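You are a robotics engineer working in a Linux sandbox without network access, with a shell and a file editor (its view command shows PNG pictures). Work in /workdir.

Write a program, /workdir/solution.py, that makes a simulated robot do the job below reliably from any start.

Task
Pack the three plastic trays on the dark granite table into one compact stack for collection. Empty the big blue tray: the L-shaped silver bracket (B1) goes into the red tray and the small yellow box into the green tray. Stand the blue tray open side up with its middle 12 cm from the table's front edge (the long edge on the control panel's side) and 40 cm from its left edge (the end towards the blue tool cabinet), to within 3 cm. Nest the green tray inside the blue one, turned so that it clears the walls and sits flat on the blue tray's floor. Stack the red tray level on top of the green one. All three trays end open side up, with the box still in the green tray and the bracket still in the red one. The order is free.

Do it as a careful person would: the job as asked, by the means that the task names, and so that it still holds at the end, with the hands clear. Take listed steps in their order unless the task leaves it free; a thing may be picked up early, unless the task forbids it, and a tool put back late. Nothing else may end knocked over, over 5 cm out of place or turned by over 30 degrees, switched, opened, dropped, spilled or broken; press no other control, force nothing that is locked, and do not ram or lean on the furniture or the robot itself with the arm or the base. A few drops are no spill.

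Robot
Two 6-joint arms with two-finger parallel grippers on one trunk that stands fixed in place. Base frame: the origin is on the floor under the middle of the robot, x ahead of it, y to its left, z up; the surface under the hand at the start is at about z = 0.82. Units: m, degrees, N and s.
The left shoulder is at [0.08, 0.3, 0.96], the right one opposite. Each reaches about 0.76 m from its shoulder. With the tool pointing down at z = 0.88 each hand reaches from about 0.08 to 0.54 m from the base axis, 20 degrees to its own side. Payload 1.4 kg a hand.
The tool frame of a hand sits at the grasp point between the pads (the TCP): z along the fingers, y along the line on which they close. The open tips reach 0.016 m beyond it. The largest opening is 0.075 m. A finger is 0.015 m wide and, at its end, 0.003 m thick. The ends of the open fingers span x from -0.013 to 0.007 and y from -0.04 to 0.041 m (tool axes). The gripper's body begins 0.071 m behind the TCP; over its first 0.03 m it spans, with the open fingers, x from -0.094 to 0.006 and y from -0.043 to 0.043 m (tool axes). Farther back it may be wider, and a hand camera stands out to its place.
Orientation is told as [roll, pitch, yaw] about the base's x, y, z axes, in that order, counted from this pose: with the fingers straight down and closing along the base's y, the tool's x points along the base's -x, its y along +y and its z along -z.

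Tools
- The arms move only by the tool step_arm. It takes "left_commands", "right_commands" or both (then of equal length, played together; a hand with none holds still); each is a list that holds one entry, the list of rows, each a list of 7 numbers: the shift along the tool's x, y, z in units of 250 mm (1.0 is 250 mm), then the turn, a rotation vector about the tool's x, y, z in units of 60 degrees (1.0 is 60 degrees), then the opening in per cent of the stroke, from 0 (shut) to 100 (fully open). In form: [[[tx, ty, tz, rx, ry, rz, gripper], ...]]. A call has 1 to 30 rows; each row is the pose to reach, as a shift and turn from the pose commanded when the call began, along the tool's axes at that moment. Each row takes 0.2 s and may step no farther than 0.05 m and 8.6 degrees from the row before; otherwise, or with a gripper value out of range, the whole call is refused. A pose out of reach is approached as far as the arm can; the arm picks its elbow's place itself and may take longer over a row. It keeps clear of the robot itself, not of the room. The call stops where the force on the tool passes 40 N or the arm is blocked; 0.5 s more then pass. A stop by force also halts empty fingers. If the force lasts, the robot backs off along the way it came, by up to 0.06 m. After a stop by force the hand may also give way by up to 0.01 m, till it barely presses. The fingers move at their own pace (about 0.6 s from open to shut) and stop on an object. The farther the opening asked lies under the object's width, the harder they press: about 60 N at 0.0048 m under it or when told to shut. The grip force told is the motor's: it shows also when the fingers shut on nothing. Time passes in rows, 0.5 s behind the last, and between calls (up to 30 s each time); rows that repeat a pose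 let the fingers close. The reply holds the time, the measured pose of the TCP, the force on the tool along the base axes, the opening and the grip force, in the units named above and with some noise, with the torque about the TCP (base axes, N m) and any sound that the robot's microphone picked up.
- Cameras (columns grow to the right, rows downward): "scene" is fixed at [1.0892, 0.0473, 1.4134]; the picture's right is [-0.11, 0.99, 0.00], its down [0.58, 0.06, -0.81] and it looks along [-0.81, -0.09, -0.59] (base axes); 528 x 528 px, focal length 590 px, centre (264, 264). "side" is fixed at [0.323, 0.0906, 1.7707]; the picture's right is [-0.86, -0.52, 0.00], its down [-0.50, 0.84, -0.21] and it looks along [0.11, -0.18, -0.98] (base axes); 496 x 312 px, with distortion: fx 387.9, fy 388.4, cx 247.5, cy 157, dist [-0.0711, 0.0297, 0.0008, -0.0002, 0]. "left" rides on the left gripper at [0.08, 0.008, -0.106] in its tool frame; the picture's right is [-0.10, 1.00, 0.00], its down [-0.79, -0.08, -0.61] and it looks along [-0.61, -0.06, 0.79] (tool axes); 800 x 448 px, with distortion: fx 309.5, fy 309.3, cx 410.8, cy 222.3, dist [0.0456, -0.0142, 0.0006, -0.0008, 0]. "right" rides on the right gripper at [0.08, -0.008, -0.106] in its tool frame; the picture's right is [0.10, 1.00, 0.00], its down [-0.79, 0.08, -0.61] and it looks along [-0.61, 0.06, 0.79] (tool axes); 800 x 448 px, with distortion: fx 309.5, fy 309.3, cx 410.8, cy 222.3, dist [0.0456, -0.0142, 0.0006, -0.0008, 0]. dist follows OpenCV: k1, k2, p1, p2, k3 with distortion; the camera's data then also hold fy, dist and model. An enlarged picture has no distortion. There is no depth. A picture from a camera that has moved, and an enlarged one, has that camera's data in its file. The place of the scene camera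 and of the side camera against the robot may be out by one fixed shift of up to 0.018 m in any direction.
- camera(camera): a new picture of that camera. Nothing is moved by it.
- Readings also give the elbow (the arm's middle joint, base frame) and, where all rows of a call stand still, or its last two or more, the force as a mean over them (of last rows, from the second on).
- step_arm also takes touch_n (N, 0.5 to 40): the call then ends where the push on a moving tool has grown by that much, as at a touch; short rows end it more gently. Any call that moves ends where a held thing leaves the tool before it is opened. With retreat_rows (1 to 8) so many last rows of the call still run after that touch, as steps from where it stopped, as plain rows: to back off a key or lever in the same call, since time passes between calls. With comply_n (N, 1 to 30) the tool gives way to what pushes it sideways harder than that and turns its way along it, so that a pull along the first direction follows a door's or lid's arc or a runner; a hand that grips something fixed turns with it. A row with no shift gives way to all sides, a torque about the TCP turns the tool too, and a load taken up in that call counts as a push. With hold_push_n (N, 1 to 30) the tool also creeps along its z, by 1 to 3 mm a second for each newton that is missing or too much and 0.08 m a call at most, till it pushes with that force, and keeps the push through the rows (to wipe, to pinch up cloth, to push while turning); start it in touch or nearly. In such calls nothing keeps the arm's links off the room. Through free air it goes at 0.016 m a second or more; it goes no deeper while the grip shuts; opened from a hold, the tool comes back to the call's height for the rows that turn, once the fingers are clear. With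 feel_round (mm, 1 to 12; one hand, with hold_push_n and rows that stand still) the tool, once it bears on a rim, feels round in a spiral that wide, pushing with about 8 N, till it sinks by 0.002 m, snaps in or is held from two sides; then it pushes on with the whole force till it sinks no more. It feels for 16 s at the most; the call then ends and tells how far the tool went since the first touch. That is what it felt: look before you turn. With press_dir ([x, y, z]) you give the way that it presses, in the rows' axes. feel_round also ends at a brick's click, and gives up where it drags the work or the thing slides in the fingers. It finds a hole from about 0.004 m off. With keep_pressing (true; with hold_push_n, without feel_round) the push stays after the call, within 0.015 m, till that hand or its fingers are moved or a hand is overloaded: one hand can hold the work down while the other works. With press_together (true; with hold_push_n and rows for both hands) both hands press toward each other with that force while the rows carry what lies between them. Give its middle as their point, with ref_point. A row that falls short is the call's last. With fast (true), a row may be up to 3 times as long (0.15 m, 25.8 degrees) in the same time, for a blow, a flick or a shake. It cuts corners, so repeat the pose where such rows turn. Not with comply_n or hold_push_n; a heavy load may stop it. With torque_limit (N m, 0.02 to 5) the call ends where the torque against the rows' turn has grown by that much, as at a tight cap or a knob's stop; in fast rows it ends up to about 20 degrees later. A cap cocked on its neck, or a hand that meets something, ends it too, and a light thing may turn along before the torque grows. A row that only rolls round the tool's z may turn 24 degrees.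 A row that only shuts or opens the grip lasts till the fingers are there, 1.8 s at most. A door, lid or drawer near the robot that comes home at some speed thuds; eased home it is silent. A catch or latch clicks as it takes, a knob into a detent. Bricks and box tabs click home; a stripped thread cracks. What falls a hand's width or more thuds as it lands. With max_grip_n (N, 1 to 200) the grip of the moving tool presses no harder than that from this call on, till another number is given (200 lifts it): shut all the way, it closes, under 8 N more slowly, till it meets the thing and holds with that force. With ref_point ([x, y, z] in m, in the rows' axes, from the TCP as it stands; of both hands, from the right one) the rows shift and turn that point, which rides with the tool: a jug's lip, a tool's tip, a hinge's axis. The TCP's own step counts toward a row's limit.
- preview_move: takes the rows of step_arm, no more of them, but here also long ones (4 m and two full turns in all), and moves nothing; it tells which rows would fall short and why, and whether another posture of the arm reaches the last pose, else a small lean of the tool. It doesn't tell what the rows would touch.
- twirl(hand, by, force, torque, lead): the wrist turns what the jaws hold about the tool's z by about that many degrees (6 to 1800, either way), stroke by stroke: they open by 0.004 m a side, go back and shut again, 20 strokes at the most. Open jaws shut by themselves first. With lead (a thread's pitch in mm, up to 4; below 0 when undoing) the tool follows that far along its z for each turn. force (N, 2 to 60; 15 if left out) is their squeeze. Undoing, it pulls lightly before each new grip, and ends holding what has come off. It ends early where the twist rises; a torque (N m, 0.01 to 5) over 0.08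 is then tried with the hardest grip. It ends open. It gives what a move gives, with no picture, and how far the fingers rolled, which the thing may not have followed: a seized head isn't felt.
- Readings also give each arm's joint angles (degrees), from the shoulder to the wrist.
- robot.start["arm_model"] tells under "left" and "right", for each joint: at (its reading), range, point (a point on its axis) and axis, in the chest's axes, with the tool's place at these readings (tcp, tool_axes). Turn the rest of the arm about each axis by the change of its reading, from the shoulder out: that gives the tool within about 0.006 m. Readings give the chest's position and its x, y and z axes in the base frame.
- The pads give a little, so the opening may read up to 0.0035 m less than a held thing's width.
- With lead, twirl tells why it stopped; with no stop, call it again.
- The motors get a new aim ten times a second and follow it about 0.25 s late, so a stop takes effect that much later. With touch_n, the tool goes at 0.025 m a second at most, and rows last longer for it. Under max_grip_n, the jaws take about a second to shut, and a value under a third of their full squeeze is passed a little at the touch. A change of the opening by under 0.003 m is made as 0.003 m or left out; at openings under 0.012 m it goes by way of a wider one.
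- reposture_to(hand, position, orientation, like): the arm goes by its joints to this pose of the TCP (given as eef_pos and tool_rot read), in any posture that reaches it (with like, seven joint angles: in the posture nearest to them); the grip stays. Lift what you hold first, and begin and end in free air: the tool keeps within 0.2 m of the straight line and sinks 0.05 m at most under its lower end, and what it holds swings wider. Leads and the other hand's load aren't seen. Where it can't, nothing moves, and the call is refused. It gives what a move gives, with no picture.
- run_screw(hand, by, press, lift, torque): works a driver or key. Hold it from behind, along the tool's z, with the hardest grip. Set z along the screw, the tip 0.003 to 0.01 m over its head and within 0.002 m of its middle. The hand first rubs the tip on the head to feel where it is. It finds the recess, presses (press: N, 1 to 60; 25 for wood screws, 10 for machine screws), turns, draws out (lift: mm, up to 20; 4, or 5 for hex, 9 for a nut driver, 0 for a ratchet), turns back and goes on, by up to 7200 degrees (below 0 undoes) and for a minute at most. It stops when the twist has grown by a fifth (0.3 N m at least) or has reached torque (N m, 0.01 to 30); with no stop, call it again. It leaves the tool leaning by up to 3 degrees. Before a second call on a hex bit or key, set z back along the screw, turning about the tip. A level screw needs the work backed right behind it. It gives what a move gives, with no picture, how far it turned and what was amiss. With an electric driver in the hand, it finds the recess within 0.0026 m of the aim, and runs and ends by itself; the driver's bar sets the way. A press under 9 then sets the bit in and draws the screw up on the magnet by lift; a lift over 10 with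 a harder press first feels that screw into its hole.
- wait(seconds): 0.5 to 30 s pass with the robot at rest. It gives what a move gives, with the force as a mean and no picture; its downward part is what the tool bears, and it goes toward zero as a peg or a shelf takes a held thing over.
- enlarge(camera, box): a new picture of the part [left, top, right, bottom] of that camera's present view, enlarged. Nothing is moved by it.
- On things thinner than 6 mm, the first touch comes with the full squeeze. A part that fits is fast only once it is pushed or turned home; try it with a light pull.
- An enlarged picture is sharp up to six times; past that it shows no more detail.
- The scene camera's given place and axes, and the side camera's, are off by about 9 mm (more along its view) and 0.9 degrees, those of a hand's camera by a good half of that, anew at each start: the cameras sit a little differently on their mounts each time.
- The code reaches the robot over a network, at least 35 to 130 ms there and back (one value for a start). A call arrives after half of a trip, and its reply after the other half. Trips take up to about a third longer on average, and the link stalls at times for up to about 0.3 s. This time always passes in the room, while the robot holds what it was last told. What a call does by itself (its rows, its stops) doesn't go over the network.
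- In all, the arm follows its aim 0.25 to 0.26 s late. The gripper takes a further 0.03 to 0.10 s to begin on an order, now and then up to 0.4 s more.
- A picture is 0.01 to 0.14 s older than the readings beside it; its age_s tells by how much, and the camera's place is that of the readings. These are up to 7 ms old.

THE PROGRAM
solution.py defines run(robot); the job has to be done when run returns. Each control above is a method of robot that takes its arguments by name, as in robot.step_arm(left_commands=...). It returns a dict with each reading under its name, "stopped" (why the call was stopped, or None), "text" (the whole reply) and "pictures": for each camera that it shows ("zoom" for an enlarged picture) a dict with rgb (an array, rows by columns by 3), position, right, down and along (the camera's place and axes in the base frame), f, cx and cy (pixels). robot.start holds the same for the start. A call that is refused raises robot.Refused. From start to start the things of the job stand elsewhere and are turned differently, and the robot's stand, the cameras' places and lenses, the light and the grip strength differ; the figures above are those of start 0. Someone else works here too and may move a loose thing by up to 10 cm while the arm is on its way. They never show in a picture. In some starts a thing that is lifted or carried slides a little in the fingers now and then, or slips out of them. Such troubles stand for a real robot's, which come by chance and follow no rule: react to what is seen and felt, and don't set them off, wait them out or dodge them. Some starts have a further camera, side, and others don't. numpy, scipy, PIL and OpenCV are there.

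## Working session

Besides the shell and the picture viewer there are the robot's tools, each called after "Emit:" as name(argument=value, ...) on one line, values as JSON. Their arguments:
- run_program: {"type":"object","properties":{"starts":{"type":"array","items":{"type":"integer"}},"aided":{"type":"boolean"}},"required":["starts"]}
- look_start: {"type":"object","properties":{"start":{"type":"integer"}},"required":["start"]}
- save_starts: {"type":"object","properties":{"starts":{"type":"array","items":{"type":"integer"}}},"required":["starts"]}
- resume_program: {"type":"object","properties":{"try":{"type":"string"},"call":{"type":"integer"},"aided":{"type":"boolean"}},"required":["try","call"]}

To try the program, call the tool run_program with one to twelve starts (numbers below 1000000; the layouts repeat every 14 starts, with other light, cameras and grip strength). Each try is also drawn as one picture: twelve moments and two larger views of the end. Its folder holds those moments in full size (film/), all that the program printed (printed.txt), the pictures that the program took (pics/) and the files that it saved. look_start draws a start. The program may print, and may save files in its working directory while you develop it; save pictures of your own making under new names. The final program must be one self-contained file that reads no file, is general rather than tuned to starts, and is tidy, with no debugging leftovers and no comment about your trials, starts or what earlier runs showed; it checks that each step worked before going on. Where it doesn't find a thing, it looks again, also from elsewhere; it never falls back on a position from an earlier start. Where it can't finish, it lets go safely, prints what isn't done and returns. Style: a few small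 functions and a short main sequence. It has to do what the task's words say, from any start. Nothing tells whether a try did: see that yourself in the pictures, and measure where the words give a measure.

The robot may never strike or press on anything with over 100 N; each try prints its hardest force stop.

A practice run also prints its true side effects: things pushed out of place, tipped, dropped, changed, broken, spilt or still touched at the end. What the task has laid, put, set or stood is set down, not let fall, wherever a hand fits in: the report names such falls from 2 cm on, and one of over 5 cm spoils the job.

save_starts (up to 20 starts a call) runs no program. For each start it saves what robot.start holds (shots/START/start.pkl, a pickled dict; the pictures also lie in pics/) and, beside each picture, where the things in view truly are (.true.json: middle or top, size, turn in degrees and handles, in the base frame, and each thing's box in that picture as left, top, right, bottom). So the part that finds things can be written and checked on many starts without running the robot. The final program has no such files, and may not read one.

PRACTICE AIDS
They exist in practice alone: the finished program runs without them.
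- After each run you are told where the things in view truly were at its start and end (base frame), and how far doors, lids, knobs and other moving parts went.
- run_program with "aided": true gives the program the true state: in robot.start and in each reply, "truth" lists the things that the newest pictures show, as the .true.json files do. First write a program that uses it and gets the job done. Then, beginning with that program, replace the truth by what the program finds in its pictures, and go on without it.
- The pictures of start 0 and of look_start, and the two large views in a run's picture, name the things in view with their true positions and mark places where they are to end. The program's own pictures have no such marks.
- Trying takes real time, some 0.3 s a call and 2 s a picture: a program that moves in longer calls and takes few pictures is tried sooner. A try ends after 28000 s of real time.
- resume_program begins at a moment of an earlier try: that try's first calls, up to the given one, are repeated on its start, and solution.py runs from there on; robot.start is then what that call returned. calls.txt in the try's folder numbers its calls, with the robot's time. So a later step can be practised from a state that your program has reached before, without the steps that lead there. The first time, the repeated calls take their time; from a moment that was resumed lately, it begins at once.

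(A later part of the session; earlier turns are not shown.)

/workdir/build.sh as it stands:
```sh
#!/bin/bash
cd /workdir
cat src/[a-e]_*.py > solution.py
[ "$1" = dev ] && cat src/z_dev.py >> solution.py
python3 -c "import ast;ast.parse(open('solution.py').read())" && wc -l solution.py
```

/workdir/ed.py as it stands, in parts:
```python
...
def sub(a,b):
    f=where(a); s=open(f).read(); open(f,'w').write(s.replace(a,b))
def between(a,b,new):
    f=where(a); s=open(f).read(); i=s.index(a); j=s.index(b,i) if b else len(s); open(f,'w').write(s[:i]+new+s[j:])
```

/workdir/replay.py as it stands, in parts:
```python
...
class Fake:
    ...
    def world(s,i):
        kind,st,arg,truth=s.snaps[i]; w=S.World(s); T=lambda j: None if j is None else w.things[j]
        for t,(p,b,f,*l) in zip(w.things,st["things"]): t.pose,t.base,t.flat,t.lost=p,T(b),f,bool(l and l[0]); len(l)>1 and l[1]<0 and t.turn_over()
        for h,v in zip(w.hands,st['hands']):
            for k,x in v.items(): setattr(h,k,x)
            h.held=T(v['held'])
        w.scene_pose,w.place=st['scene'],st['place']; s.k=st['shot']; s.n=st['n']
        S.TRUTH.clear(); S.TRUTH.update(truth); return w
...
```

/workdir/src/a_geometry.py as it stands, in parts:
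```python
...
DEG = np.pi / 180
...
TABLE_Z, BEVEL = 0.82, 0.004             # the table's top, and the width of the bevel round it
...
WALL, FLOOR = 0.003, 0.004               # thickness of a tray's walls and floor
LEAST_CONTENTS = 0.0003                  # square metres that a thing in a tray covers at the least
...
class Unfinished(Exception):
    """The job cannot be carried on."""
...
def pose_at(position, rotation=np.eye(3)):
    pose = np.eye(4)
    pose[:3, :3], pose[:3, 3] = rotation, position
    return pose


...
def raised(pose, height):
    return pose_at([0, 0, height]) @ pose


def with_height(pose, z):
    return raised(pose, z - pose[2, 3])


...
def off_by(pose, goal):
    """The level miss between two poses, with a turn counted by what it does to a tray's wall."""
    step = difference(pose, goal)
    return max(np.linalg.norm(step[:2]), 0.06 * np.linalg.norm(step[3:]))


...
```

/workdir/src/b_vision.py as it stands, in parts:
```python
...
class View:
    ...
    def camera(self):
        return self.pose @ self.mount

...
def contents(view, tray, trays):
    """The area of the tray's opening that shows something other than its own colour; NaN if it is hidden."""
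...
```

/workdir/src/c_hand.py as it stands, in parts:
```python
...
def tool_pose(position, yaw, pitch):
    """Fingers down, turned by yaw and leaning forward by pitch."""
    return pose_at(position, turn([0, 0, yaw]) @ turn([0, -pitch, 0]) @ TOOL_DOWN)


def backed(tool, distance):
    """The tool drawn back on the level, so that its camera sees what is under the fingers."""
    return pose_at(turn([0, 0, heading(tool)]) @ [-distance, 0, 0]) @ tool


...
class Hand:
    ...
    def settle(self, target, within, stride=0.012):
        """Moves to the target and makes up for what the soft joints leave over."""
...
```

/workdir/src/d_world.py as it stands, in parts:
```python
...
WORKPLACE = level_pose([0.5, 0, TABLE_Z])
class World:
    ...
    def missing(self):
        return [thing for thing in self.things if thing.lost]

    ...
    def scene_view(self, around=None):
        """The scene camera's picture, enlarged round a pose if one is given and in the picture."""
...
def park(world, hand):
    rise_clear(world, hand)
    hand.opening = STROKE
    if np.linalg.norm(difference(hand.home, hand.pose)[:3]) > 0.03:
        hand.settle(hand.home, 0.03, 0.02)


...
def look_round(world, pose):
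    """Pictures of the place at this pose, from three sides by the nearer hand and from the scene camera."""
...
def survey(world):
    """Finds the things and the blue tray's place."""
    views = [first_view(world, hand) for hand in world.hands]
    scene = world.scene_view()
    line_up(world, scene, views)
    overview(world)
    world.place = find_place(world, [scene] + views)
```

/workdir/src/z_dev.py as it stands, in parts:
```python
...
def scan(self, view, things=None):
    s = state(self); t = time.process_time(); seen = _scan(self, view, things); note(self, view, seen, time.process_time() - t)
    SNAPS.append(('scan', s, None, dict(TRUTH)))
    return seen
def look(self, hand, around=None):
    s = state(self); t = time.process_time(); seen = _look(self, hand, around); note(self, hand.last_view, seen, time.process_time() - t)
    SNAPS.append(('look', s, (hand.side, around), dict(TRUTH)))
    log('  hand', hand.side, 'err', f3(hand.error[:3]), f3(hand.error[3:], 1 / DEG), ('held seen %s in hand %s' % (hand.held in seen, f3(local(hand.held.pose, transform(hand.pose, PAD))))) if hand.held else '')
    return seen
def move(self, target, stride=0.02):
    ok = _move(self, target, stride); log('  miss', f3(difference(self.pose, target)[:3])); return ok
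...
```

```bash
cd /workdir && cat src/d_world.py
```

```text
# ---------------------------------------------------------------- what is where

WORKPLACE = level_pose([0.5, 0, TABLE_Z])


class World:
    """The five things, the blue tray's place and the cameras that keep track of them."""

    def __init__(self, robot):
        self.robot = robot
        self.hands = Hand(robot, "left"), Hand(robot, "right")
        self.blue = make_tray("blue", 0.19, 0.135, 0.028)
        self.green = make_tray("green", 0.125, 0.11, 0.035)
        self.red = make_tray("red", 0.125, 0.11, 0.035)
        self.box, self.bracket = make_box(), make_bracket()
        self.things = self.blue, self.green, self.red, self.box, self.bracket
        self.loads = (self.bracket, self.red), (self.box, self.green)
        self.place = None
        self.scene_pose = camera_pose(robot.start["pictures"]["scene"])

    @property
    def known(self):
        return [thing for thing in self.things if thing.pose is not None]

    @property
    def trays(self):
        return [thing for thing in self.known if thing.is_tray]

    @property
    def missing(self):
        return [thing for thing in self.things if thing.lost]

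    def shift(self, thing, pose):
        """Moves a thing and what rides on it."""
        for rider in self.known:
            if rider.rides_on(thing):
                rider.pose = pose @ np.linalg.inv(thing.pose) @ rider.pose
        thing.pose = pose

    def support(self, thing, pose):
        """The tray that would bear the thing at this pose (None for the table), and the height it gives."""
        options = [(None, TABLE_Z)]
        for tray in self.trays:
            over = np.all(np.abs(local(tray.pose, pose[:3, 3])[:2]) < tray.size[:2] / 2)
            z = tray.pose[2, 3] + (FLOOR if thing.size[0] < tray.size[0] else tray.size[2])
            if over and tray is not thing and not tray.rides_on(thing) and z < pose[2, 3] + 0.015:
                options.append((tray, z))
        return max(options, key=lambda option: option[1])

    def seat(self, thing):
        """Notes what a thing rests on, and levels its pose if it lies flat there."""
        thing.base, z = self.support(thing, thing.pose)
        thing.flat = not thing.is_tray or (tilt_of(thing.pose) < 4 * DEG and abs(thing.pose[2, 3] - z) < 0.007)
        if thing.flat:
            self.shift(thing, level_pose([*thing.pose[:2, 3], z], yaw_of(thing.pose)))

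    def buried(self, thing):
        """Whether the thing is in a tray and under another, so that too little of it shows to search for it."""
        return thing.base is not None and any(tray.base in (thing, thing.base) and tray is not thing
                                              for tray in self.trays)

    def in_sight(self, view, thing):
        return thing.pose is None or len(outline(view, thing, self.trays)[0]) > 40

    @property
    def loose(self):
        """The things that no hand carries."""
        held = [hand.held for hand in self.hands if hand.held]
        return [thing for thing in self.things if not any(thing is load or thing.rides_on(load) for load in held)]

    def search(self, view, thing, radius):
        """The thing's pose where the picture shows it within radius of where it was, or None."""
        near = thing.pose
        if near is None:
            near = WORKPLACE if thing.is_tray else raised(self.blue.pose, FLOOR)
            radius = 0.55 if thing.is_tray else radius
        if thing is self.bracket:
            return find_bracket(view, thing, self.trays, near, radius)
        kept = follow(view, thing, self.trays, near, doubt(2, 0.5, 0.3, 2), CLOSE_FIT)
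        if kept.score and (kept.share > 0.8 or not radius or not thing.lost):
            return kept.pose
        if not radius:
            moved = follow(view, thing, self.trays, near, doubt(8, 0.5, 0.3, 8))
            return moved.pose if moved.score and off_by(moved.pose, near) < 0.02 else None
        level = level_pose([*near[:2, 3], self.support(thing, near)[1]], yaw_of(near))
        lying = find_outline(view, thing, self.trays, level, radius, doubt(30, 1, 0.5, 30))
        matches = [kept._replace(score=1.3 * kept.score), lying._replace(score=1.15 * lying.score)]
        if thing.is_tray and lying.share < 0.85:
            matches.append(find_outline(view, thing, self.trays, near, radius, doubt(30, 10, 10, 30)))
        best = max(matches, key=lambda match: match.score)
        return best.pose if best.score > 3 or (best.score and best is matches[0]) else None

    def locate(self, view, thing, radius):
        """Brings the thing's pose up to date from the picture. Says whether it was found."""
        for _ in range(2):
            pose = self.search(view, thing, radius)
            if pose is None:
                return False
            self.shift(thing, pose)
            self.seat(thing)
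            thing.lost = False
            if abs(thing.pose[2, 3] - pose[2, 3]) < 0.002:
                break
        return True

    def scan(self, view, things=None):
        """Searches a picture for the things, by default all that are loose. Returns those found."""
        return [thing for thing in things or self.loose
                if (thing.is_tray or self.blue.pose is not None) and not self.buried(thing)
                and self.in_sight(view, thing) and self.locate(view, thing, 0.16)]

    def stands(self, view, tray):
        """Whether the picture shows the tray about where it is thought to be."""
        match = follow(view, tray, self.trays, tray.pose, doubt(8, 4, 2, 3) if tray.flat else doubt(8, 8, 8, 8))
        return match.score > 0 and off_by(match.pose, tray.pose) < (0.016 if tray in self.loose else 0.035)

    def find_hand(self, hand, view):
        """The hand's rough pose, by the standing tray that its picture shows best."""
        trays, masked = [tray for tray in self.trays if tray in self.loose], copy.copy(view)
        masked.open = view.open.copy()
        if hand.held:
            masked.cover(transform(hand.pose @ hand.in_hand, hand.held.skin))
        matches = [follow(masked, tray, trays, hand.pose, doubt(5, 5, 2.5, 2.5), body=masked)
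                   for tray in trays if tray.flat and self.in_sight(masked, tray)]
        matches = [match for match in matches if np.linalg.norm(difference(match.pose, hand.reading)[:3]) < 0.03]
        return max(matches + [Match(4, 0, hand.pose)], key=lambda match: match.score).pose

    def look(self, hand, around=None):
        """Refines the hand's pose and those of the things by its picture. Returns the things seen.

        With a pose around, the scene camera's picture of that part counts too.
        """
        view, held = hand.view(), hand.held
        expected = nudged(hand.reading, 0.7 * hand.error + 0.3 * hand.usual_error)
        view.pose = self.find_hand(hand, view)
        if held:
            self.shift(held, view.pose @ hand.in_hand)
            if held.is_tray:
                self.shift(held, follow(view, held, self.trays, held.pose, doubt(5, 5, 5, 3)).pose)
        views = [view] if around is None else [view, self.scene_view(around)]
        before = {tray: tray.pose for tray in self.trays
                  if any(self.in_sight(each, tray) and self.stands(each, tray) for each in views)}
        priors = {tray: (tray.pose, doubt(1, 0.3, 0.1, 0.5) if tray.flat else doubt(5, 5, 4, 4)) for tray in before}
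        priors[view] = expected, doubt(4, 4, 2, 2)
        fit(list(itertools.product(views, before)), priors, self.trays, WIDE_FIT[2:])
        hand.error = difference(view.pose, hand.reading)
        fitted = {tray: tray.pose for tray in self.trays if tray in before}
        for tray in fitted:
            tray.pose = before[tray]
        for tray, pose in fitted.items():
            self.shift(tray, pose)
            if tray in self.loose:
                self.seat(tray)
        if held in fitted:
            hand.in_hand = np.linalg.inv(hand.pose) @ held.pose
        elif held:
            self.shift(held, hand.pose @ hand.in_hand)
        items = [thing for thing in self.loose if not thing.is_tray and thing.pose is not None]
        return list(fitted) + [item for item in items if self.in_sight(view, item) and self.locate(view, item, 0)]

    def scene_view(self, around=None):
        """The scene camera's picture, enlarged round a pose if one is given and in the picture."""
        box = np.zeros((2, 2), int)
        if around is not None:
            whole = View(self.robot.start["pictures"]["scene"], self.scene_pose)
            corners = whole.pixels(around[:3, 3] + at_height(grid(0.16, 0.16), 0)).reshape(-1, 2)
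            box = np.clip([corners.min(0), corners.max(0)], 0, whole.open.shape[::-1]).astype(int)
        if np.diff(box, axis=0).min() > 30:
            picture = self.robot.enlarge(camera="scene", box=box.ravel().tolist())["pictures"]["zoom"]
        else:
            picture = self.robot.camera(camera="scene")["pictures"]["scene"]
        view = View(picture, self.scene_pose)
        for hand in self.hands:
            hand.cover(view, BODY)
        return view


def rise_clear(world, hand):
    """Draws the hand straight up till it is over everything."""
    clear = max([thing.top for thing in world.known] + [TABLE_Z + 0.035]) + 0.04
    if hand.pose[2, 3] < clear - 0.012:
        hand.settle(with_height(hand.pose, clear), 0.012, 0.01)


def park(world, hand):
    rise_clear(world, hand)
    hand.opening = STROKE
    if np.linalg.norm(difference(hand.home, hand.pose)[:3]) > 0.03:
        hand.settle(hand.home, 0.03, 0.02)


def first_view(world, hand):
    """Parks the hand, and learns from its fingers in two pictures where its camera really sits."""
    first = hand.view(world.robot.start["pictures"][hand.side])
    park(world, hand)
    view = hand.view()
    hand.mount = view.mount = true_mount([first, view], hand.gap)
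    return view


def line_up(world, scene, views):
    """Finds the trays, and fits the poses of the scene camera and of the hands to them."""
    for view, tray in itertools.product([scene] + views, world.things[:3]):
        if tray.pose is None:
            match = find_outline(view, tray, world.trays, WORKPLACE, 0.55, doubt(30, 25, 3, 30))
            tray.pose = match.pose if match.score > 4 else None
    priors = {tray: (level_pose([*tray.pose[:2, 3], TABLE_Z], yaw_of(tray.pose)), doubt(50, 0.5, 0.2, 5))
              for tray in world.trays}
    priors.update({view: (view.pose, doubt(3, 3, 4, 4)) for view in views})
    priors[scene] = scene.pose, doubt(15, 20, 1.5, 1.5)
    fit([(scene, tray) for tray in world.trays], priors, world.trays, WIDE_FIT)
    fit(list(itertools.product([scene] + views, world.trays)), priors, world.trays, (60, 60) + WIDE_FIT + CLOSE_FIT)
    for hand, view in zip(world.hands, views):
        hand.error = hand.usual_error = difference(view.pose, hand.reading)
    world.scene_pose = scene.pose


def agreed_edge(world, views, start, span, turns):
    """The table's edge that lies beyond the trays along the x axis of start, where two views agree on it; or None."""
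    start = start @ pose_at([max(local(start, tray.pose[:3, 3])[0] for tray in world.trays), 0, 0])
    edges = [table_edge(view, world.trays, start, span, np.arange(-turns, turns + 0.1, 0.25) * DEG) for view in views]
    edges = [edge for edge in edges if edge is not None]
    group = max(([other for other in edges if apart(other, edge) < 0.012] for edge in edges), key=len, default=[])
    if len(group) > 1:
        return nudged(group[0], np.mean([difference(edge, group[0]) for edge in group], 0)) @ pose_at([BEVEL, 0, 0])


def find_place(world, views):
    """The blue tray's place, from the table's front edge and its left edge. The left hand looks till both are sure."""
    hand, middle = world.hands[0], level_pose([*world.blue.pose[:2, 3], TABLE_Z], np.pi)
    for x, y, yaw in ((0.38, 0.27, -10), (0.42, 0.20, 15), (0.34, 0.22, -50), (0.44, 0.30, -25)):
        hand.move(tool_pose([x, y, 1.02], yaw * DEG, 10 * DEG))
        if world.look(hand):
            views.append(hand.last_view)
        front = agreed_edge(world, views, middle, (-0.4, 0.4), 8)
        if front is not None:
            facing = front @ level_pose([-FROM_FRONT, 0, 0], -np.pi / 2)
            left = agreed_edge(world, views, facing, (-0.3, 0.1), 2)
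            if left is not None:
                park(world, hand)
                return facing @ pose_at([local(facing, left[:3, 3])[0] - FROM_LEFT, 0, 0])
    raise Unfinished("the table's edges were not found")


def look_round(world, pose):
    """Pictures of the place at this pose, from three sides by the nearer hand and from the scene camera."""
    hand, views = world.hands[int(pose[1, 3] < 0)], []
    outward = pose[:3, 3] - hand.arm.points[0]
    for yaw in np.arctan2(outward[1], outward[0]) + hand.sign * np.array([-45, 0, 45]) * DEG:
        if hand.move(backed(tool_pose([*pose[:2, 3], TABLE_Z + 0.14], yaw, 10 * DEG), 0.07)):
            world.look(hand)
            views.append(hand.last_view)
    park(world, hand)
    return views + [world.scene_view(pose)]


def sweep(world):
    """Searches with the hands' cameras for the things that are missing."""
    for hand in world.hands:
        for x, y, yaw in ((0.42, 0.25, 0), (0.46, 0.02, -20), (0.32, 0.08, -30)):
            if world.missing and hand.move(tool_pose([x, hand.sign * y, 1.0], hand.sign * yaw * DEG, 10 * DEG)):
                world.look(hand)
                world.scan(hand.last_view, world.missing)
        park(world, hand)


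def overview(world):
    """Brings all poses up to date, with the hands parked.

    A thing that lies askew in its own tray has no outline to go by, but it shows against the tray's colour.
    """
    view = world.scene_view()
    world.scan(view)
    for item, tray in world.loads:
        item.lost |= item.base is tray and contents(view, tray, world.trays) < LEAST_CONTENTS
    for thing in world.missing + [world.blue]:
        world.scan(world.scene_view(thing.pose))
    sweep(world)
    for item, tray in world.loads:
        free = not tray.lost and not any(other.base is tray for other in world.known if other is not item)
        if item.lost and free and contents(view, tray, world.trays) > LEAST_CONTENTS:
            item.pose, item.base, item.flat, item.lost = raised(tray.pose, FLOOR), tray, True, False
    if world.missing:
        raise Unfinished(f"the {world.missing[0].name} was not found")


def survey(world):
    """Finds the things and the blue tray's place."""
    views = [first_view(world, hand) for hand in world.hands]
    scene = world.scene_view()
    line_up(world, scene, views)
    overview(world)
    world.place = find_place(world, [scene] + views)
```

```bash
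cd /workdir && cat src/e_job.py
```

```text
# ---------------------------------------------------------------- choosing a way to move a thing

# grip is the tool's pose in the thing's frame, and spot the thing's new pose in its base's frame.
Way = collections.namedtuple("Way", "cost thing hand grip width opening base spot")
Step = collections.namedtuple("Step", "thing base spots")


def goal_of(way):
    return way.spot if way.base is None else way.base.pose @ way.spot


def grip_on(thing, x, y, yaw, pitch):
    """The tool's pose in the thing's frame, with the pads round (x, y) and the tips clear of the floor."""
    tool = tool_pose([0, 0, 0], yaw, pitch)
    tips = max(thing.size[2] - 0.02, 0.011) if thing.is_tray else 0.003
    tool[:3, 3] = *([x, y] - transform(tool, PAD)[:2]), tips - transform(tool, FINGER_INNER)[:, 2].min()
    return tool


def awkwardness(hand, tool):
    """Grows as the tool turns away from the arm's own direction and as the arm stretches."""
    outward = (tool[:3, 3] - hand.arm.points[0])[:2]
    turned = 1 - np.cos(heading(tool) - np.arctan2(outward[1], outward[0]))
    return 2 * turned + 10 * np.linalg.norm(outward)


def clearance(points, things):
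    """The least distance from the points to the things, each taken as solid from its top down."""
    solid = np.vstack([transform(thing.pose, thing.solid) for thing in things])
    points = points[points[:, 2] < solid[:, 2].max() + 0.01]
    distances = np.hypot(cdist(points[:, :2], solid[:, :2]), np.maximum(points[:, 2:] - solid[:, 2], 0))
    return distances.min(initial=0.01)


def others(world, thing):
    return [other for other in world.known if other is not thing and not other.rides_on(thing)]


def passing_height(world, thing, goal):
    """How high the thing's underside has to be to get from where it is to the goal."""
    poses = [level_pose(place, yaw) for place in np.linspace(thing.pose[:3, 3], goal[:3, 3], 8)
             for yaw in np.arange(0, 180, 30 if not thing is world.blue else 180) * DEG + yaw_of(goal)]
    tops = [other.top for other in others(world, thing) if any(overlap(thing, pose, other, 0.004) for pose in poses)]
    return max(tops + [goal[2, 3]]) + 0.018


def all_ways(world, thing, base, spots):
    for hand, hold, flip, pitch, spot in itertools.product(
            world.hands, thing.holds, (0, np.pi), np.array([-5, 5, 15, 25, 35, 45]) * DEG, spots):
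        x, y, yaw, width, cost = hold
        grip = grip_on(thing, x, y, yaw + flip, pitch)
        way = Way(0, thing, hand, grip, width, min(width + (0.024 if thing.is_tray else 0.013), STROKE), base, spot)
        start, end = thing.pose @ grip, goal_of(way) @ grip
        beyond = max(start[0, 3] - thing.pose[0, 3] - 0.02, 0)
        cost += awkwardness(hand, start) + awkwardness(hand, end) + abs(pitch - 12 * DEG) / (12 * DEG) + 100 * beyond
        yield way._replace(cost=cost)


def best_way(world, thing, base, spots):
    """The easiest way that is in reach and leaves room for the fingers at both ends; None if there is none."""
    best = None
    for way in sorted(all_ways(world, thing, base, spots), key=lambda way: way.cost):
        if best and way.cost >= best.cost:
            break
        start, end = thing.pose @ way.grip, goal_of(way) @ way.grip
        middle = between(start, end, 0.5, np.linalg.inv(way.grip)[:3, 3])
        if all(way.hand.reaches(raised(tool, lift), 0.008) for lift in (0.055, 0) for tool in (start, end, middle)):
            parts = way.hand.parts(way.opening)
            room = min(clearance(transform(start, parts), world.known),
                       clearance(transform(end, parts), others(world, thing)))
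            cost = way.cost + (max(0.008 - room, 0) / 0.0025) ** 2
            if room > 0.001 and not (best and cost >= best.cost):
                best = way._replace(cost=cost)
    return best


# ---------------------------------------------------------------- taking, carrying and letting go

def grips(way):
    """Whether the shut fingers stand as far apart as the thing is thick."""
    return 0.4 * way.width < way.hand.gap < way.width + 0.007


def take(world, way):
    """Closes in on the thing, looking at each stage, and pinches it. Says whether it is held."""
    hand, thing, planned = way.hand, way.thing, way.thing.pose
    hand.opening = way.opening
    rim = max(other.top for other in world.known if overlap(thing, thing.pose, other, 0.03))
    hover = rim + 0.028 - (thing.pose @ way.grip)[2, 3]
    for back, lift, within in ((0.04, hover + 0.04, 0.03), (0, hover, 0.005), (0, 0, 0.004)):
        for _ in range(3):
            if not hand.move(backed(raised(thing.pose @ way.grip, lift), back), 0.02 if back else 0.01):
                return False
            seen = world.look(hand)
            if not (thing in seen or (thing.base in seen and not thing.is_tray and not back)):
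                return False
            if off_by(thing.pose, planned) > 0.02:
                return False
            miss = local(backed(raised(thing.pose @ way.grip, lift), back), hand.pose[:3, 3])
            if np.all(np.abs(miss) < within * np.array([1.3, 0.8, 2 if lift else 1])):
                break
    hand.grip(0, 200 if thing.is_tray else 30)
    if grips(way):
        hand.held, hand.in_hand, thing.flat = thing, np.linalg.inv(hand.pose) @ thing.pose, False
    return hand.held is thing


def check(world, way):
    """Looks at how the thing sits in the fingers now, and at whether its base is still where it was."""
    hand, thing = way.hand, way.thing
    world.shift(thing, hand.pose @ hand.in_hand)
    if not grips(way):
        raise Slipped
    arrived = way.base is not None and apart(thing.pose, way.base.pose) < 0.05
    seen = world.look(hand, thing.pose if arrived and thing.is_tray else None)
    if arrived and way.base not in seen:
        world.scan(world.scene_view(), [way.base])


def lower(hand, goal):
    """Lets the held thing down on the goal till the hand stalls, so that the thing bears lightly on something."""
    for depth in (0.007, 0.012, 0.017):
        tool = raised(goal @ np.linalg.inv(hand.in_hand), -depth)
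        if not hand.move(tool, 0.007) or hand.pose[2, 3] > tool[2, 3] + 0.005:
            break


def carry(world, way):
    """Lifts the held thing just clear, brings it over its goal in stages and sets it down. Says whether it is there.

    The scene camera tells distance poorly. A tray that has touched down shows by how much, and the aim allows for it.
    """
    hand, thing = way.hand, way.thing
    stacking, bias = thing.is_tray and way.base is not None, np.eye(4)
    within = 0.004 if stacking else 0.008
    for _ in range(14):
        goal = bias @ goal_of(way)
        height, lowered = passing_height(world, thing, goal), False
        tool = with_height(goal, height) @ np.linalg.inv(hand.in_hand)
        if not hand.reaches(tool):
            return False
        if thing.pose[2, 3] < height - 0.007:
            hand.settle(raised(hand.pose, height - thing.pose[2, 3]), 0.005)
        elif off_by(thing.pose, goal) > within:
            hand.move(between(hand.pose, tool, 1 / (apart(thing.pose, goal) // 0.16 + 1), hand.in_hand[:3, 3]), 0.015)
        else:
            lower(hand, goal)
            lowered = True
        check(world, way)
        high, sight = thing.pose[2, 3] - goal_of(way)[2, 3], thing.pose[:3, 3] - world.scene_pose[:3, 3]
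        if lowered and high < 0.012:
            bias = pose_at(stacking * sight * high / sight[2])
            if off_by(thing.pose, bias @ goal_of(way)) < within + 0.003:
                return True
    return False


def set_down(world, hand):
    """Lowers the held thing on to whatever is under it."""
    pose = hand.pose @ hand.in_hand
    lower(hand, level_pose([*pose[:2, 3], world.support(hand.held, pose)[1]], yaw_of(pose)))
    world.shift(hand.held, hand.pose @ hand.in_hand)


def let_go(world, way):
    """Opens the fingers, looks at how the thing lies and takes the hand away."""
    hand, thing = way.hand, way.thing
    if hand.held:
        world.seat(thing)
        hand.held, thing.flat = None, False
    if hand.opening < way.opening:
        hand.grip(way.opening)
    rise_clear(world, hand)
    hand.move(backed(raised(hand.pose, 0.03), 0.04))
    thing.lost = thing not in world.look(hand, thing.pose)
    park(world, hand)


def move_thing(world, way):
    """One attempt to bring the thing to its goal; it goes back where it was if it can't get there."""
    try:
        if take(world, way):
            origin = way.thing.pose
            if not carry(world, way) and not carry(world, way._replace(base=None, spot=origin)):
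                set_down(world, way.hand)
    except Slipped:
        print(f"The {way.thing.name} slipped out of the fingers.")
    let_go(world, way)


# ---------------------------------------------------------------- the job

def turns(z, yaws):
    return [level_pose([0, 0, z], yaw * DEG) for yaw in yaws]


def goals_of(step):
    return step.spots if step.base is None else [step.base.pose @ spot for spot in step.spots]


def is_done(step, within):
    thing = step.thing
    return thing.base is step.base and thing.flat and min(off_by(thing.pose, goal) for goal in goals_of(step)) < within


def steps_left(world):
    """The steps that are not done. Red lies crosswise, so that it bridges green's rim."""
    blue, green, red = world.things[:3]
    steps = [(Step(blue, None, [world.place @ spot for spot in turns(0, (0, 180))]), 0.017),
             (Step(world.bracket, red, turns(FLOOR, range(0, 360, 45))), np.inf),
             (Step(world.box, green, turns(FLOOR, range(0, 360, 45))), np.inf),
             (Step(green, blue, turns(FLOOR, (0, 180))), 0.02),
             (Step(red, green, turns(green.size[2], (90, 270))), 0.008)]
    return [step for step, within in steps if not is_done(step, within)]


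def aside(world, thing):
    """The step that puts a small tray on a free part of the table near the stack, or another thing in the blue tray."""
    if not thing.is_tray:
        return Step(thing, world.blue, turns(FLOOR, range(0, 360, 45)))
    spots = [world.place @ pose_at([side * distance, 0, 0]) @ spot
             for side in (1, -1) for distance in (0.19, 0.23, 0.27) for spot in turns(0, range(0, 360, 90))]
    return Step(thing, None, [spot for spot in spots if off_by(spot, thing.pose) > 0.025
                              and not any(overlap(thing, spot, other, 0.015) for other in others(world, thing))])


def plan(world, step):
    """The way to do the step, or else to clear its goal or to bring what it needs within one hand's reach."""
    thing, base = step.thing, step.base
    small = world.green, world.red
    blockers = [tray for tray in small if tray in others(world, thing) and overlap(thing, goals_of(step)[0], tray, 0.006)
                and not (base and (base is tray or base.rides_on(tray)))]
    nearer = [base] * (base in small and base.base is None) + [thing] * (thing is not world.blue)
    for option in [aside(world, tray) for tray in blockers] or [step] + [aside(world, each) for each in nearer]:
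        way = best_way(world, *option)
        if way:
            return way
    raise Unfinished(f"no hand can bring the {thing.name} to its place")


def pack(world):
    for _ in range(ATTEMPTS):
        overview(world)
        steps = steps_left(world)
        if not steps:
            return
        move_thing(world, plan(world, steps[0]))
    raise Unfinished("too many attempts")


def give_up(world, reason):
    """Tells what isn't done, sets down what is held and takes the hands away."""
    undone = [step.thing for step in steps_left(world)] if world.place is not None else world.things
    print(f"Stopped: {reason}. Not in place: {', '.join(thing.name for thing in undone)}.")
    for hand in world.hands:
        with contextlib.suppress(world.robot.Refused):
            if hand.held:
                set_down(world, hand)
                hand.grip(min(hand.gap + 0.02, STROKE))
                hand.held = None
            park(world, hand)


def run(robot):
    world = World(robot)
    try:
        survey(world)
        pack(world)
        print("The trays are stacked, with the box in the green one and the bracket in the red one.")
    except (Unfinished, robot.Refused) as reason:
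        give_up(world, reason)
```

```bash
cd /workdir && cat src/z_dev.py; cat ed.py summ.py show.py
```

```text
# ---- development logging
import pickle, time, traceback
NAMES = ('incoming tray', 'pass tray', 'reject tray', 'stylus box', 'angle bracket')
BUDGET = 400
LOGF, PICS, TRUTH, SHOTS, SNAPS = [None], [], {}, [], []
def state(w):
    ix = lambda t: None if t is None else w.things.index(t)
    return dict(things=[(t.pose, ix(t.base), t.flat, t.lost, t.face) for t in w.things], scene=w.scene_pose, place=w.place, n=w.robot.n, shot=len(SHOTS),
                hands=[dict({k: getattr(h, k) for k in ('error', 'usual_error', 'reading', 'gap', 'in_hand', 'mount')}, held=ix(h.held)) for h in w.hands])
def log(*a): print(*a, file=LOGF[0], flush=True)
def f3(v, k=1000): return '(' + ','.join('%.0f' % (x * k) for x in v) + ')'
def describe(world, seen):
    out = []
    for th, n in zip(world.things, NAMES):
        if th.pose is None: out.append(th.name[:3] + ' NONE'); continue
        p = transform(th.pose, np.array([.007, .006 * th.face, 0]) if th is world.bracket else np.zeros(3)); per = 360 if th is world.bracket else 180
        s = '%s%s%s %s %.0f t%.0f' % (th.name[:3], '*' if th in seen else '', '' if th.flat else '!', f3(p - [0, 0, .82]), yaw_of(th.pose) / DEG, tilt_of(th.pose) / DEG)
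        if n in TRUTH:
            t = TRUTH[n]; c = p + th.pose[:3, 2] * th.size[2] / 2
            s += ' e%s%.0f T%.0f' % (f3(c - t['centre']), (yaw_of(th.pose) / DEG - t['yaw'] + per / 2) % per - per / 2, t.get('tilt', 0))
        out.append(s)
    return ' | '.join(out)
def overlay(world, v):
    im = np.clip(v.image * (0.6 + 0.4 * v.open[..., None]), 0, 255).astype(np.uint8).copy()
    for t in world.known:
        if t.colour:
            P, n, g = edges(v, t, world.trays, 4)
        else:
            P = transform(t.pose, at_height(along(BRACKET_CONTOUR * [1, t.face], .004, True), .015)); g = np.zeros(len(P))
        for u, x in zip(v.pixels(P), g): cv2.circle(im, tuple(np.clip(u * 16, -1e5, 1e5).round().astype(int)), 16, (255, 255, 0) if abs(x) < 1.5 else (255, 0, 255), -1, cv2.LINE_AA, 4)
    return im[:, :, ::-1]
class Spy:
    def __init__(s, robot): s.r = robot; s.start = robot.start; s.Refused = robot.Refused; s.n = 0
    def __getattr__(s, name):
        def call(**k):
            s.n += 1
            if s.n > BUDGET: raise RuntimeError('call budget')
            r = getattr(s.r, name)(**k)
            for cam, p in (r.get('pictures') or {}).items(): SHOTS.append((cam, {a: b for a, b in p.items() if a != 'rgb'}))
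            if 'truth' in r and name != 'step_arm': TRUTH.update({t['name']: t for t in r['truth']})
            if name == 'step_arm':
                side = 'left' if 'left_commands' in k else 'right'; rows = k[side + '_commands'][0]
                extra = [l for l in r['text'].split('\n') if l and not l.startswith(('time', 'left', 'right', 'chest'))]
                log('   #%d %s rows %d len %.0f g%.0f -> %s rot %s F %s gap %.1f t %.0f' % (s.n, side, len(rows), 250 * np.linalg.norm(rows[-1][:3]), rows[-1][6], f3(r[side + '_eef_pos']), f3(r[side + '_tool_rot'], 1), f3(r[side + '_ft_force'], 1), r[side + '_finger_gap'] * 1000, r['time']), r['stopped'] or '', extra or '')
            return r
        return call
_scan, _run, _best, _look, _place, _move = World.scan, run, best_way, World.look, find_place, Hand.move
def note(self, view, seen, t):
    name = 'v%03d_%d.jpg' % (self.robot.n, len(PICS)); PICS.append(name); cv2.imwrite(name, overlay(self, view))
    log('SEE', name, '%.1fs' % t, describe(self, seen))
def scan(self, view, things=None):
    s = state(self); t = time.process_time(); seen = _scan(self, view, things); note(self, view, seen, time.process_time() - t)
    SNAPS.append(('scan', s, None, dict(TRUTH)))
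    return seen
def look(self, hand, around=None):
    s = state(self); t = time.process_time(); seen = _look(self, hand, around); note(self, hand.last_view, seen, time.process_time() - t)
    SNAPS.append(('look', s, (hand.side, around), dict(TRUTH)))
    log('  hand', hand.side, 'err', f3(hand.error[:3]), f3(hand.error[3:], 1 / DEG), ('held seen %s in hand %s' % (hand.held in seen, f3(local(hand.held.pose, transform(hand.pose, PAD))))) if hand.held else '')
    return seen
def move(self, target, stride=0.02):
    ok = _move(self, target, stride); log('  miss', f3(difference(self.pose, target)[:3])); return ok
_play, _carry, _take = Hand.play, carry, take
INJECT, RNG, DONE, FUSE = 'slip', np.random.default_rng(), set(), [None]
def carry(world, way):
    if 'slip' in INJECT and way.thing not in DONE and RNG.random() < (0.4 if way.thing.is_tray else 0.9):
        DONE.add(way.thing); FUSE[0] = int(RNG.integers(4, 40))
    if 'shift' in INJECT and way.base and ('b', way.thing) not in DONE and way.base.base is None and way.base is not world.blue and RNG.random() < 0.6:
        DONE.add(('b', way.thing)); fake(world, way.base)
    try: return _carry(world, way)
    finally: FUSE[0] = None
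def fake(world, t):
    a = RNG.uniform(0, 6.28); r = RNG.uniform(.02, .09); log('INJECT shift', t.name, '%.0f' % (1000 * r))
    world.shift(t, nudged(t.pose, np.r_[r * np.cos(a), r * np.sin(a), 0, 0, 0, RNG.uniform(-.4, .4)]))
def take(world, way):
    if 'shift' in INJECT and way.thing.is_tray and ('t', way.thing) not in DONE and RNG.random() < 0.6:
        DONE.add(('t', way.thing)); fake(world, way.thing)
    return _take(world, way)
def play(self, poses, **o):
    if FUSE[0] is None or not self.held: return _play(self, poses, **o)
    k = FUSE[0]; FUSE[0] -= len(poses)
    if FUSE[0] >= 0: return _play(self, poses, **o)
    FUSE[0] = None; log('INJECT slip', self.held.name, 'row', k, 'of', len(poses))
    poses = (list(poses) + [poses[-1]] * 3)[:30]
    rows = [[*(difference(p, np.eye(4)) / np.repeat([0.25, 60 * DEG], 3)).tolist(), min(100, 100 * (self.gap + .008) / STROKE) if k <= i < k + 3 else 0] for i, p in enumerate(poses[:k + 3])]
    self.read(self.robot.step_arm(**{self.side + '_commands': [rows]})); self.grip(0, 30); return False
Hand.play = play
_mt = move_thing
COUNT = collections.Counter()
def move_thing(world, way):
    COUNT[way.thing] += 1
    if COUNT[way.thing] > 4: raise RuntimeError('repeats')
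    _mt(world, way)
def best_way(world, thing, base, spots):
    t = time.process_time(); w = _best(world, thing, base, spots); t = time.process_time() - t
    if w: log('PLAN', thing.name, '->', base and base.name, w.hand.side, 'grip', f3(w.grip[:3, 3]), 'pitch %.0f' % (np.arccos(-w.grip[2, 2]) / DEG), 'heading %.0f -> %.0f' % (heading(thing.pose @ w.grip) / DEG, heading(goal_of(w) @ w.grip) / DEG), 'cost %.1f %.1fs' % (w.cost, t))
    else: log('PLAN', thing.name, 'none')
    return w
def find_place(world, scene):
    p = _place(world, scene); t = TRUTH.get('granite table')
    log('PLACE', f3(p[:3, 3]), '%.1f' % (yaw_of(p) / DEG), t and f3(p[:2, 3] - t['centre'][:2] - [-.49, .43]))
    return p
World.scan, World.look, Hand.move = scan, look, move
def run(robot):
    LOGF[0] = open('dev.txt', 'w'); PICS.clear(); TRUTH.clear(); SHOTS.clear(); SNAPS.clear(); COUNT.clear(); DONE.clear()
    TRUTH.update({t['name']: t for t in robot.start.get('truth', [])})
    try: _run(Spy(robot))
    except Exception:
        log(traceback.format_exc()); print(traceback.format_exc()[-100:])
    start = dict(robot.start, pictures={c: {a: b for a, b in p.items() if a != 'rgb'} for c, p in robot.start['pictures'].items()})
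    pickle.dump((start, SHOTS, SNAPS), open('snaps.pkl', 'wb'))
import glob
def where(a):
    hits=[f for f in sorted(glob.glob('/workdir/src/*.py')) for _ in range(open(f).read().count(a))]
    assert len(hits)==1,(hits,a); return hits[0]
def sub(a,b):
    f=where(a); s=open(f).read(); open(f,'w').write(s.replace(a,b))
def between(a,b,new):
    f=where(a); s=open(f).read(); i=s.index(a); j=s.index(b,i) if b else len(s); open(f,'w').write(s[:i]+new+s[j:])
import sys,glob,re,os
for d in sorted(glob.glob(f'runs/{sys.argv[1]}_*'),key=lambda d:int(d.split('start')[1])):
    if not os.path.exists(d+'/dev.txt'): print(d,'no dev', open(d+'/printed.txt').read()[-200:]); continue
    L=open(d+'/dev.txt').read().split('\n'); n=0; out=[]
    for l in L:
        m=re.match(r'\s+#(\d+)|SEE v(\d+)',l)
        if m: n=int(m.group(1) or m.group(2))
        if l.startswith('PLAN'):
            m=re.match(r'PLAN (\w+).*-> (\w+).* (left|right) grip (\S+) pitch (\d+) heading (\S+) -> (\S+) cost (\S+)',l)
            out.append('%d:%s>%s %s p%s h%s>%s c%s'%((n,m.group(1),m.group(2)[:3],m.group(3)[0].upper())+m.groups()[4:]) if m else l)
        elif l.startswith('PLACE'): out.append(l)
        elif l.startswith('INJECT'): out.append('%d:**'%n+l[7:])
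        elif 'stopped' in l or 'sound' in l or 'heard' in l: out.append('%d:!!'%n+re.sub(r'.*gap \S+ t \d+','',l)[:90])
    print(d.split('/')[1],'calls',n,'|',' | '.join(out)); print('    ',open(d+'/printed.txt').read().strip()[-300:].replace('\n',' / '))
import sys,re
d,a,b=sys.argv[1],int(sys.argv[2]),int(sys.argv[3]); keys=sys.argv[4].split(',') if len(sys.argv)>4 else ['blu','gre','red','yel','bra']
n=0; out=[]
for l in open(f'runs/{d}/dev.txt'):
    l=l.rstrip()
    m=re.match(r'\s+#(\d+)|SEE v(\d+)',l)
    if m: n=int(m.group(1) or m.group(2))
    if not a<=n<=b: continue
    if l.startswith('SEE'):
        parts=l.split(' ',3)[3].split(' | '); out.append('SEE %d '%n+' | '.join(p for p in parts if p[:3] in keys))
    elif l.startswith('  hand') and out: out[-1]+=' H'+l.split('err')[1].replace('held seen ','').replace(' in hand','')
    elif l.startswith('  miss') and out: out[-1]+=l[1:]
    elif l.startswith('   #'):
        l=re.sub(r' (left|right) rows (\d+) len',lambda m:m.group(1)[0].upper(),l.strip()); l=re.sub(r' rot \([^)]*\)','',l); l=re.sub(r' t \d+ ?','',l); l=re.sub(r"\['stops so far.*",'',l); out.append(' '+l.replace(' -> ','').replace(' gap ',' ')[:230])
    else: out.append(l)
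print('\n'.join(out))
```

```bash
cd /workdir && rm -rf src_bak3 && cp -r src src_bak3 && cat > e1.py <<'EOF'
from ed import *
between('def look_round(world, pose):', 'def survey(world):', '''def look_round(world, pose):
    """Searches for what is missing round this pose, from up to three sides with the nearer hand's camera."""
    hand = world.hands[int(pose[1, 3] < 0)]
    outward = pose[:3, 3] - hand.arm.points[0]
    for yaw in np.arctan2(outward[1], outward[0]) + hand.sign * np.array([0, -45, 45]) * DEG:
        if world.missing and hand.move(backed(tool_pose([*pose[:2, 3], TABLE_Z + 0.14], yaw, 10 * DEG), 0.07)):
            world.look(hand)
            world.scan(hand.last_view, world.missing)
    park(world, hand)


def note_contents(world, view):
    """Goes by what shows against a tray's colour, since a thing that lies askew in it has no outline to go by."""
    for item, tray in world.loads:
        if not tray.lost and not any(other.base is tray for other in world.known if other is not item):
            area = contents(view, tray, world.trays)
            if item.base is tray and area < LEAST_CONTENTS:
                item.lost = True
            elif item.lost and area > LEAST_CONTENTS:
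                item.pose, item.base, item.flat, item.lost = raised(tray.pose, FLOOR), tray, True, False


def overview(world):
    """Brings all poses up to date, with the hands parked. What is missing is looked for again and from elsewhere."""
    view = world.scene_view()
    world.scan(view)
    for thing in world.missing + [world.blue]:
        world.scan(world.scene_view(thing.pose))
    note_contents(world, view)
    places = [thing.pose for thing in world.missing if thing.pose is not None]
    for pose in places + [pose_at([0, y, 0]) @ WORKPLACE for y in (0.25, 0.01, -0.25)]:
        look_round(world, pose)
    if world.missing:
        raise Unfinished(f"the {world.missing[0].name} was not found")


''')
sub('''            if not (thing in seen or (thing.base in seen and not thing.is_tray and not back)):
                return False
            if off_by(thing.pose, planned) > 0.02:
                return False
''','''            may_be_hidden = seen and not back and not thing.is_tray
            if not (thing in seen or may_be_hidden) or off_by(thing.pose, planned) > 0.02:
                return False
''')
sub('''    if hand.pose[2, 3] < clear - 0.012:
        hand.settle(with_height(hand.pose, clear), 0.012, 0.01)
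''','''    for _ in range(3):
        if hand.pose[2, 3] < clear - 0.012:
            hand.move(with_height(hand.pose, clear), 0.01)
    if hand.pose[2, 3] < clear - 0.035:
        raise Unfinished(f"the {hand.side} hand cannot rise")
''')
sub('contextlib.suppress(world.robot.Refused)','contextlib.suppress(Unfinished, world.robot.Refused)')
EOF
python3 e1.py && ./build.sh dev && grep -n "INJECT, RNG" src/z_dev.py
```

```text
1363 solution.py
65:INJECT, RNG, DONE, FUSE = 'slip', np.random.default_rng(), set(), [None]
```

```bash
cd /workdir && sed -i 's/(0.4 if way.thing.is_tray else 0.9)/(0.75 if way.thing.is_tray else 0.25)/' src/z_dev.py && ./build.sh dev
```

```text
1363 solution.py
```

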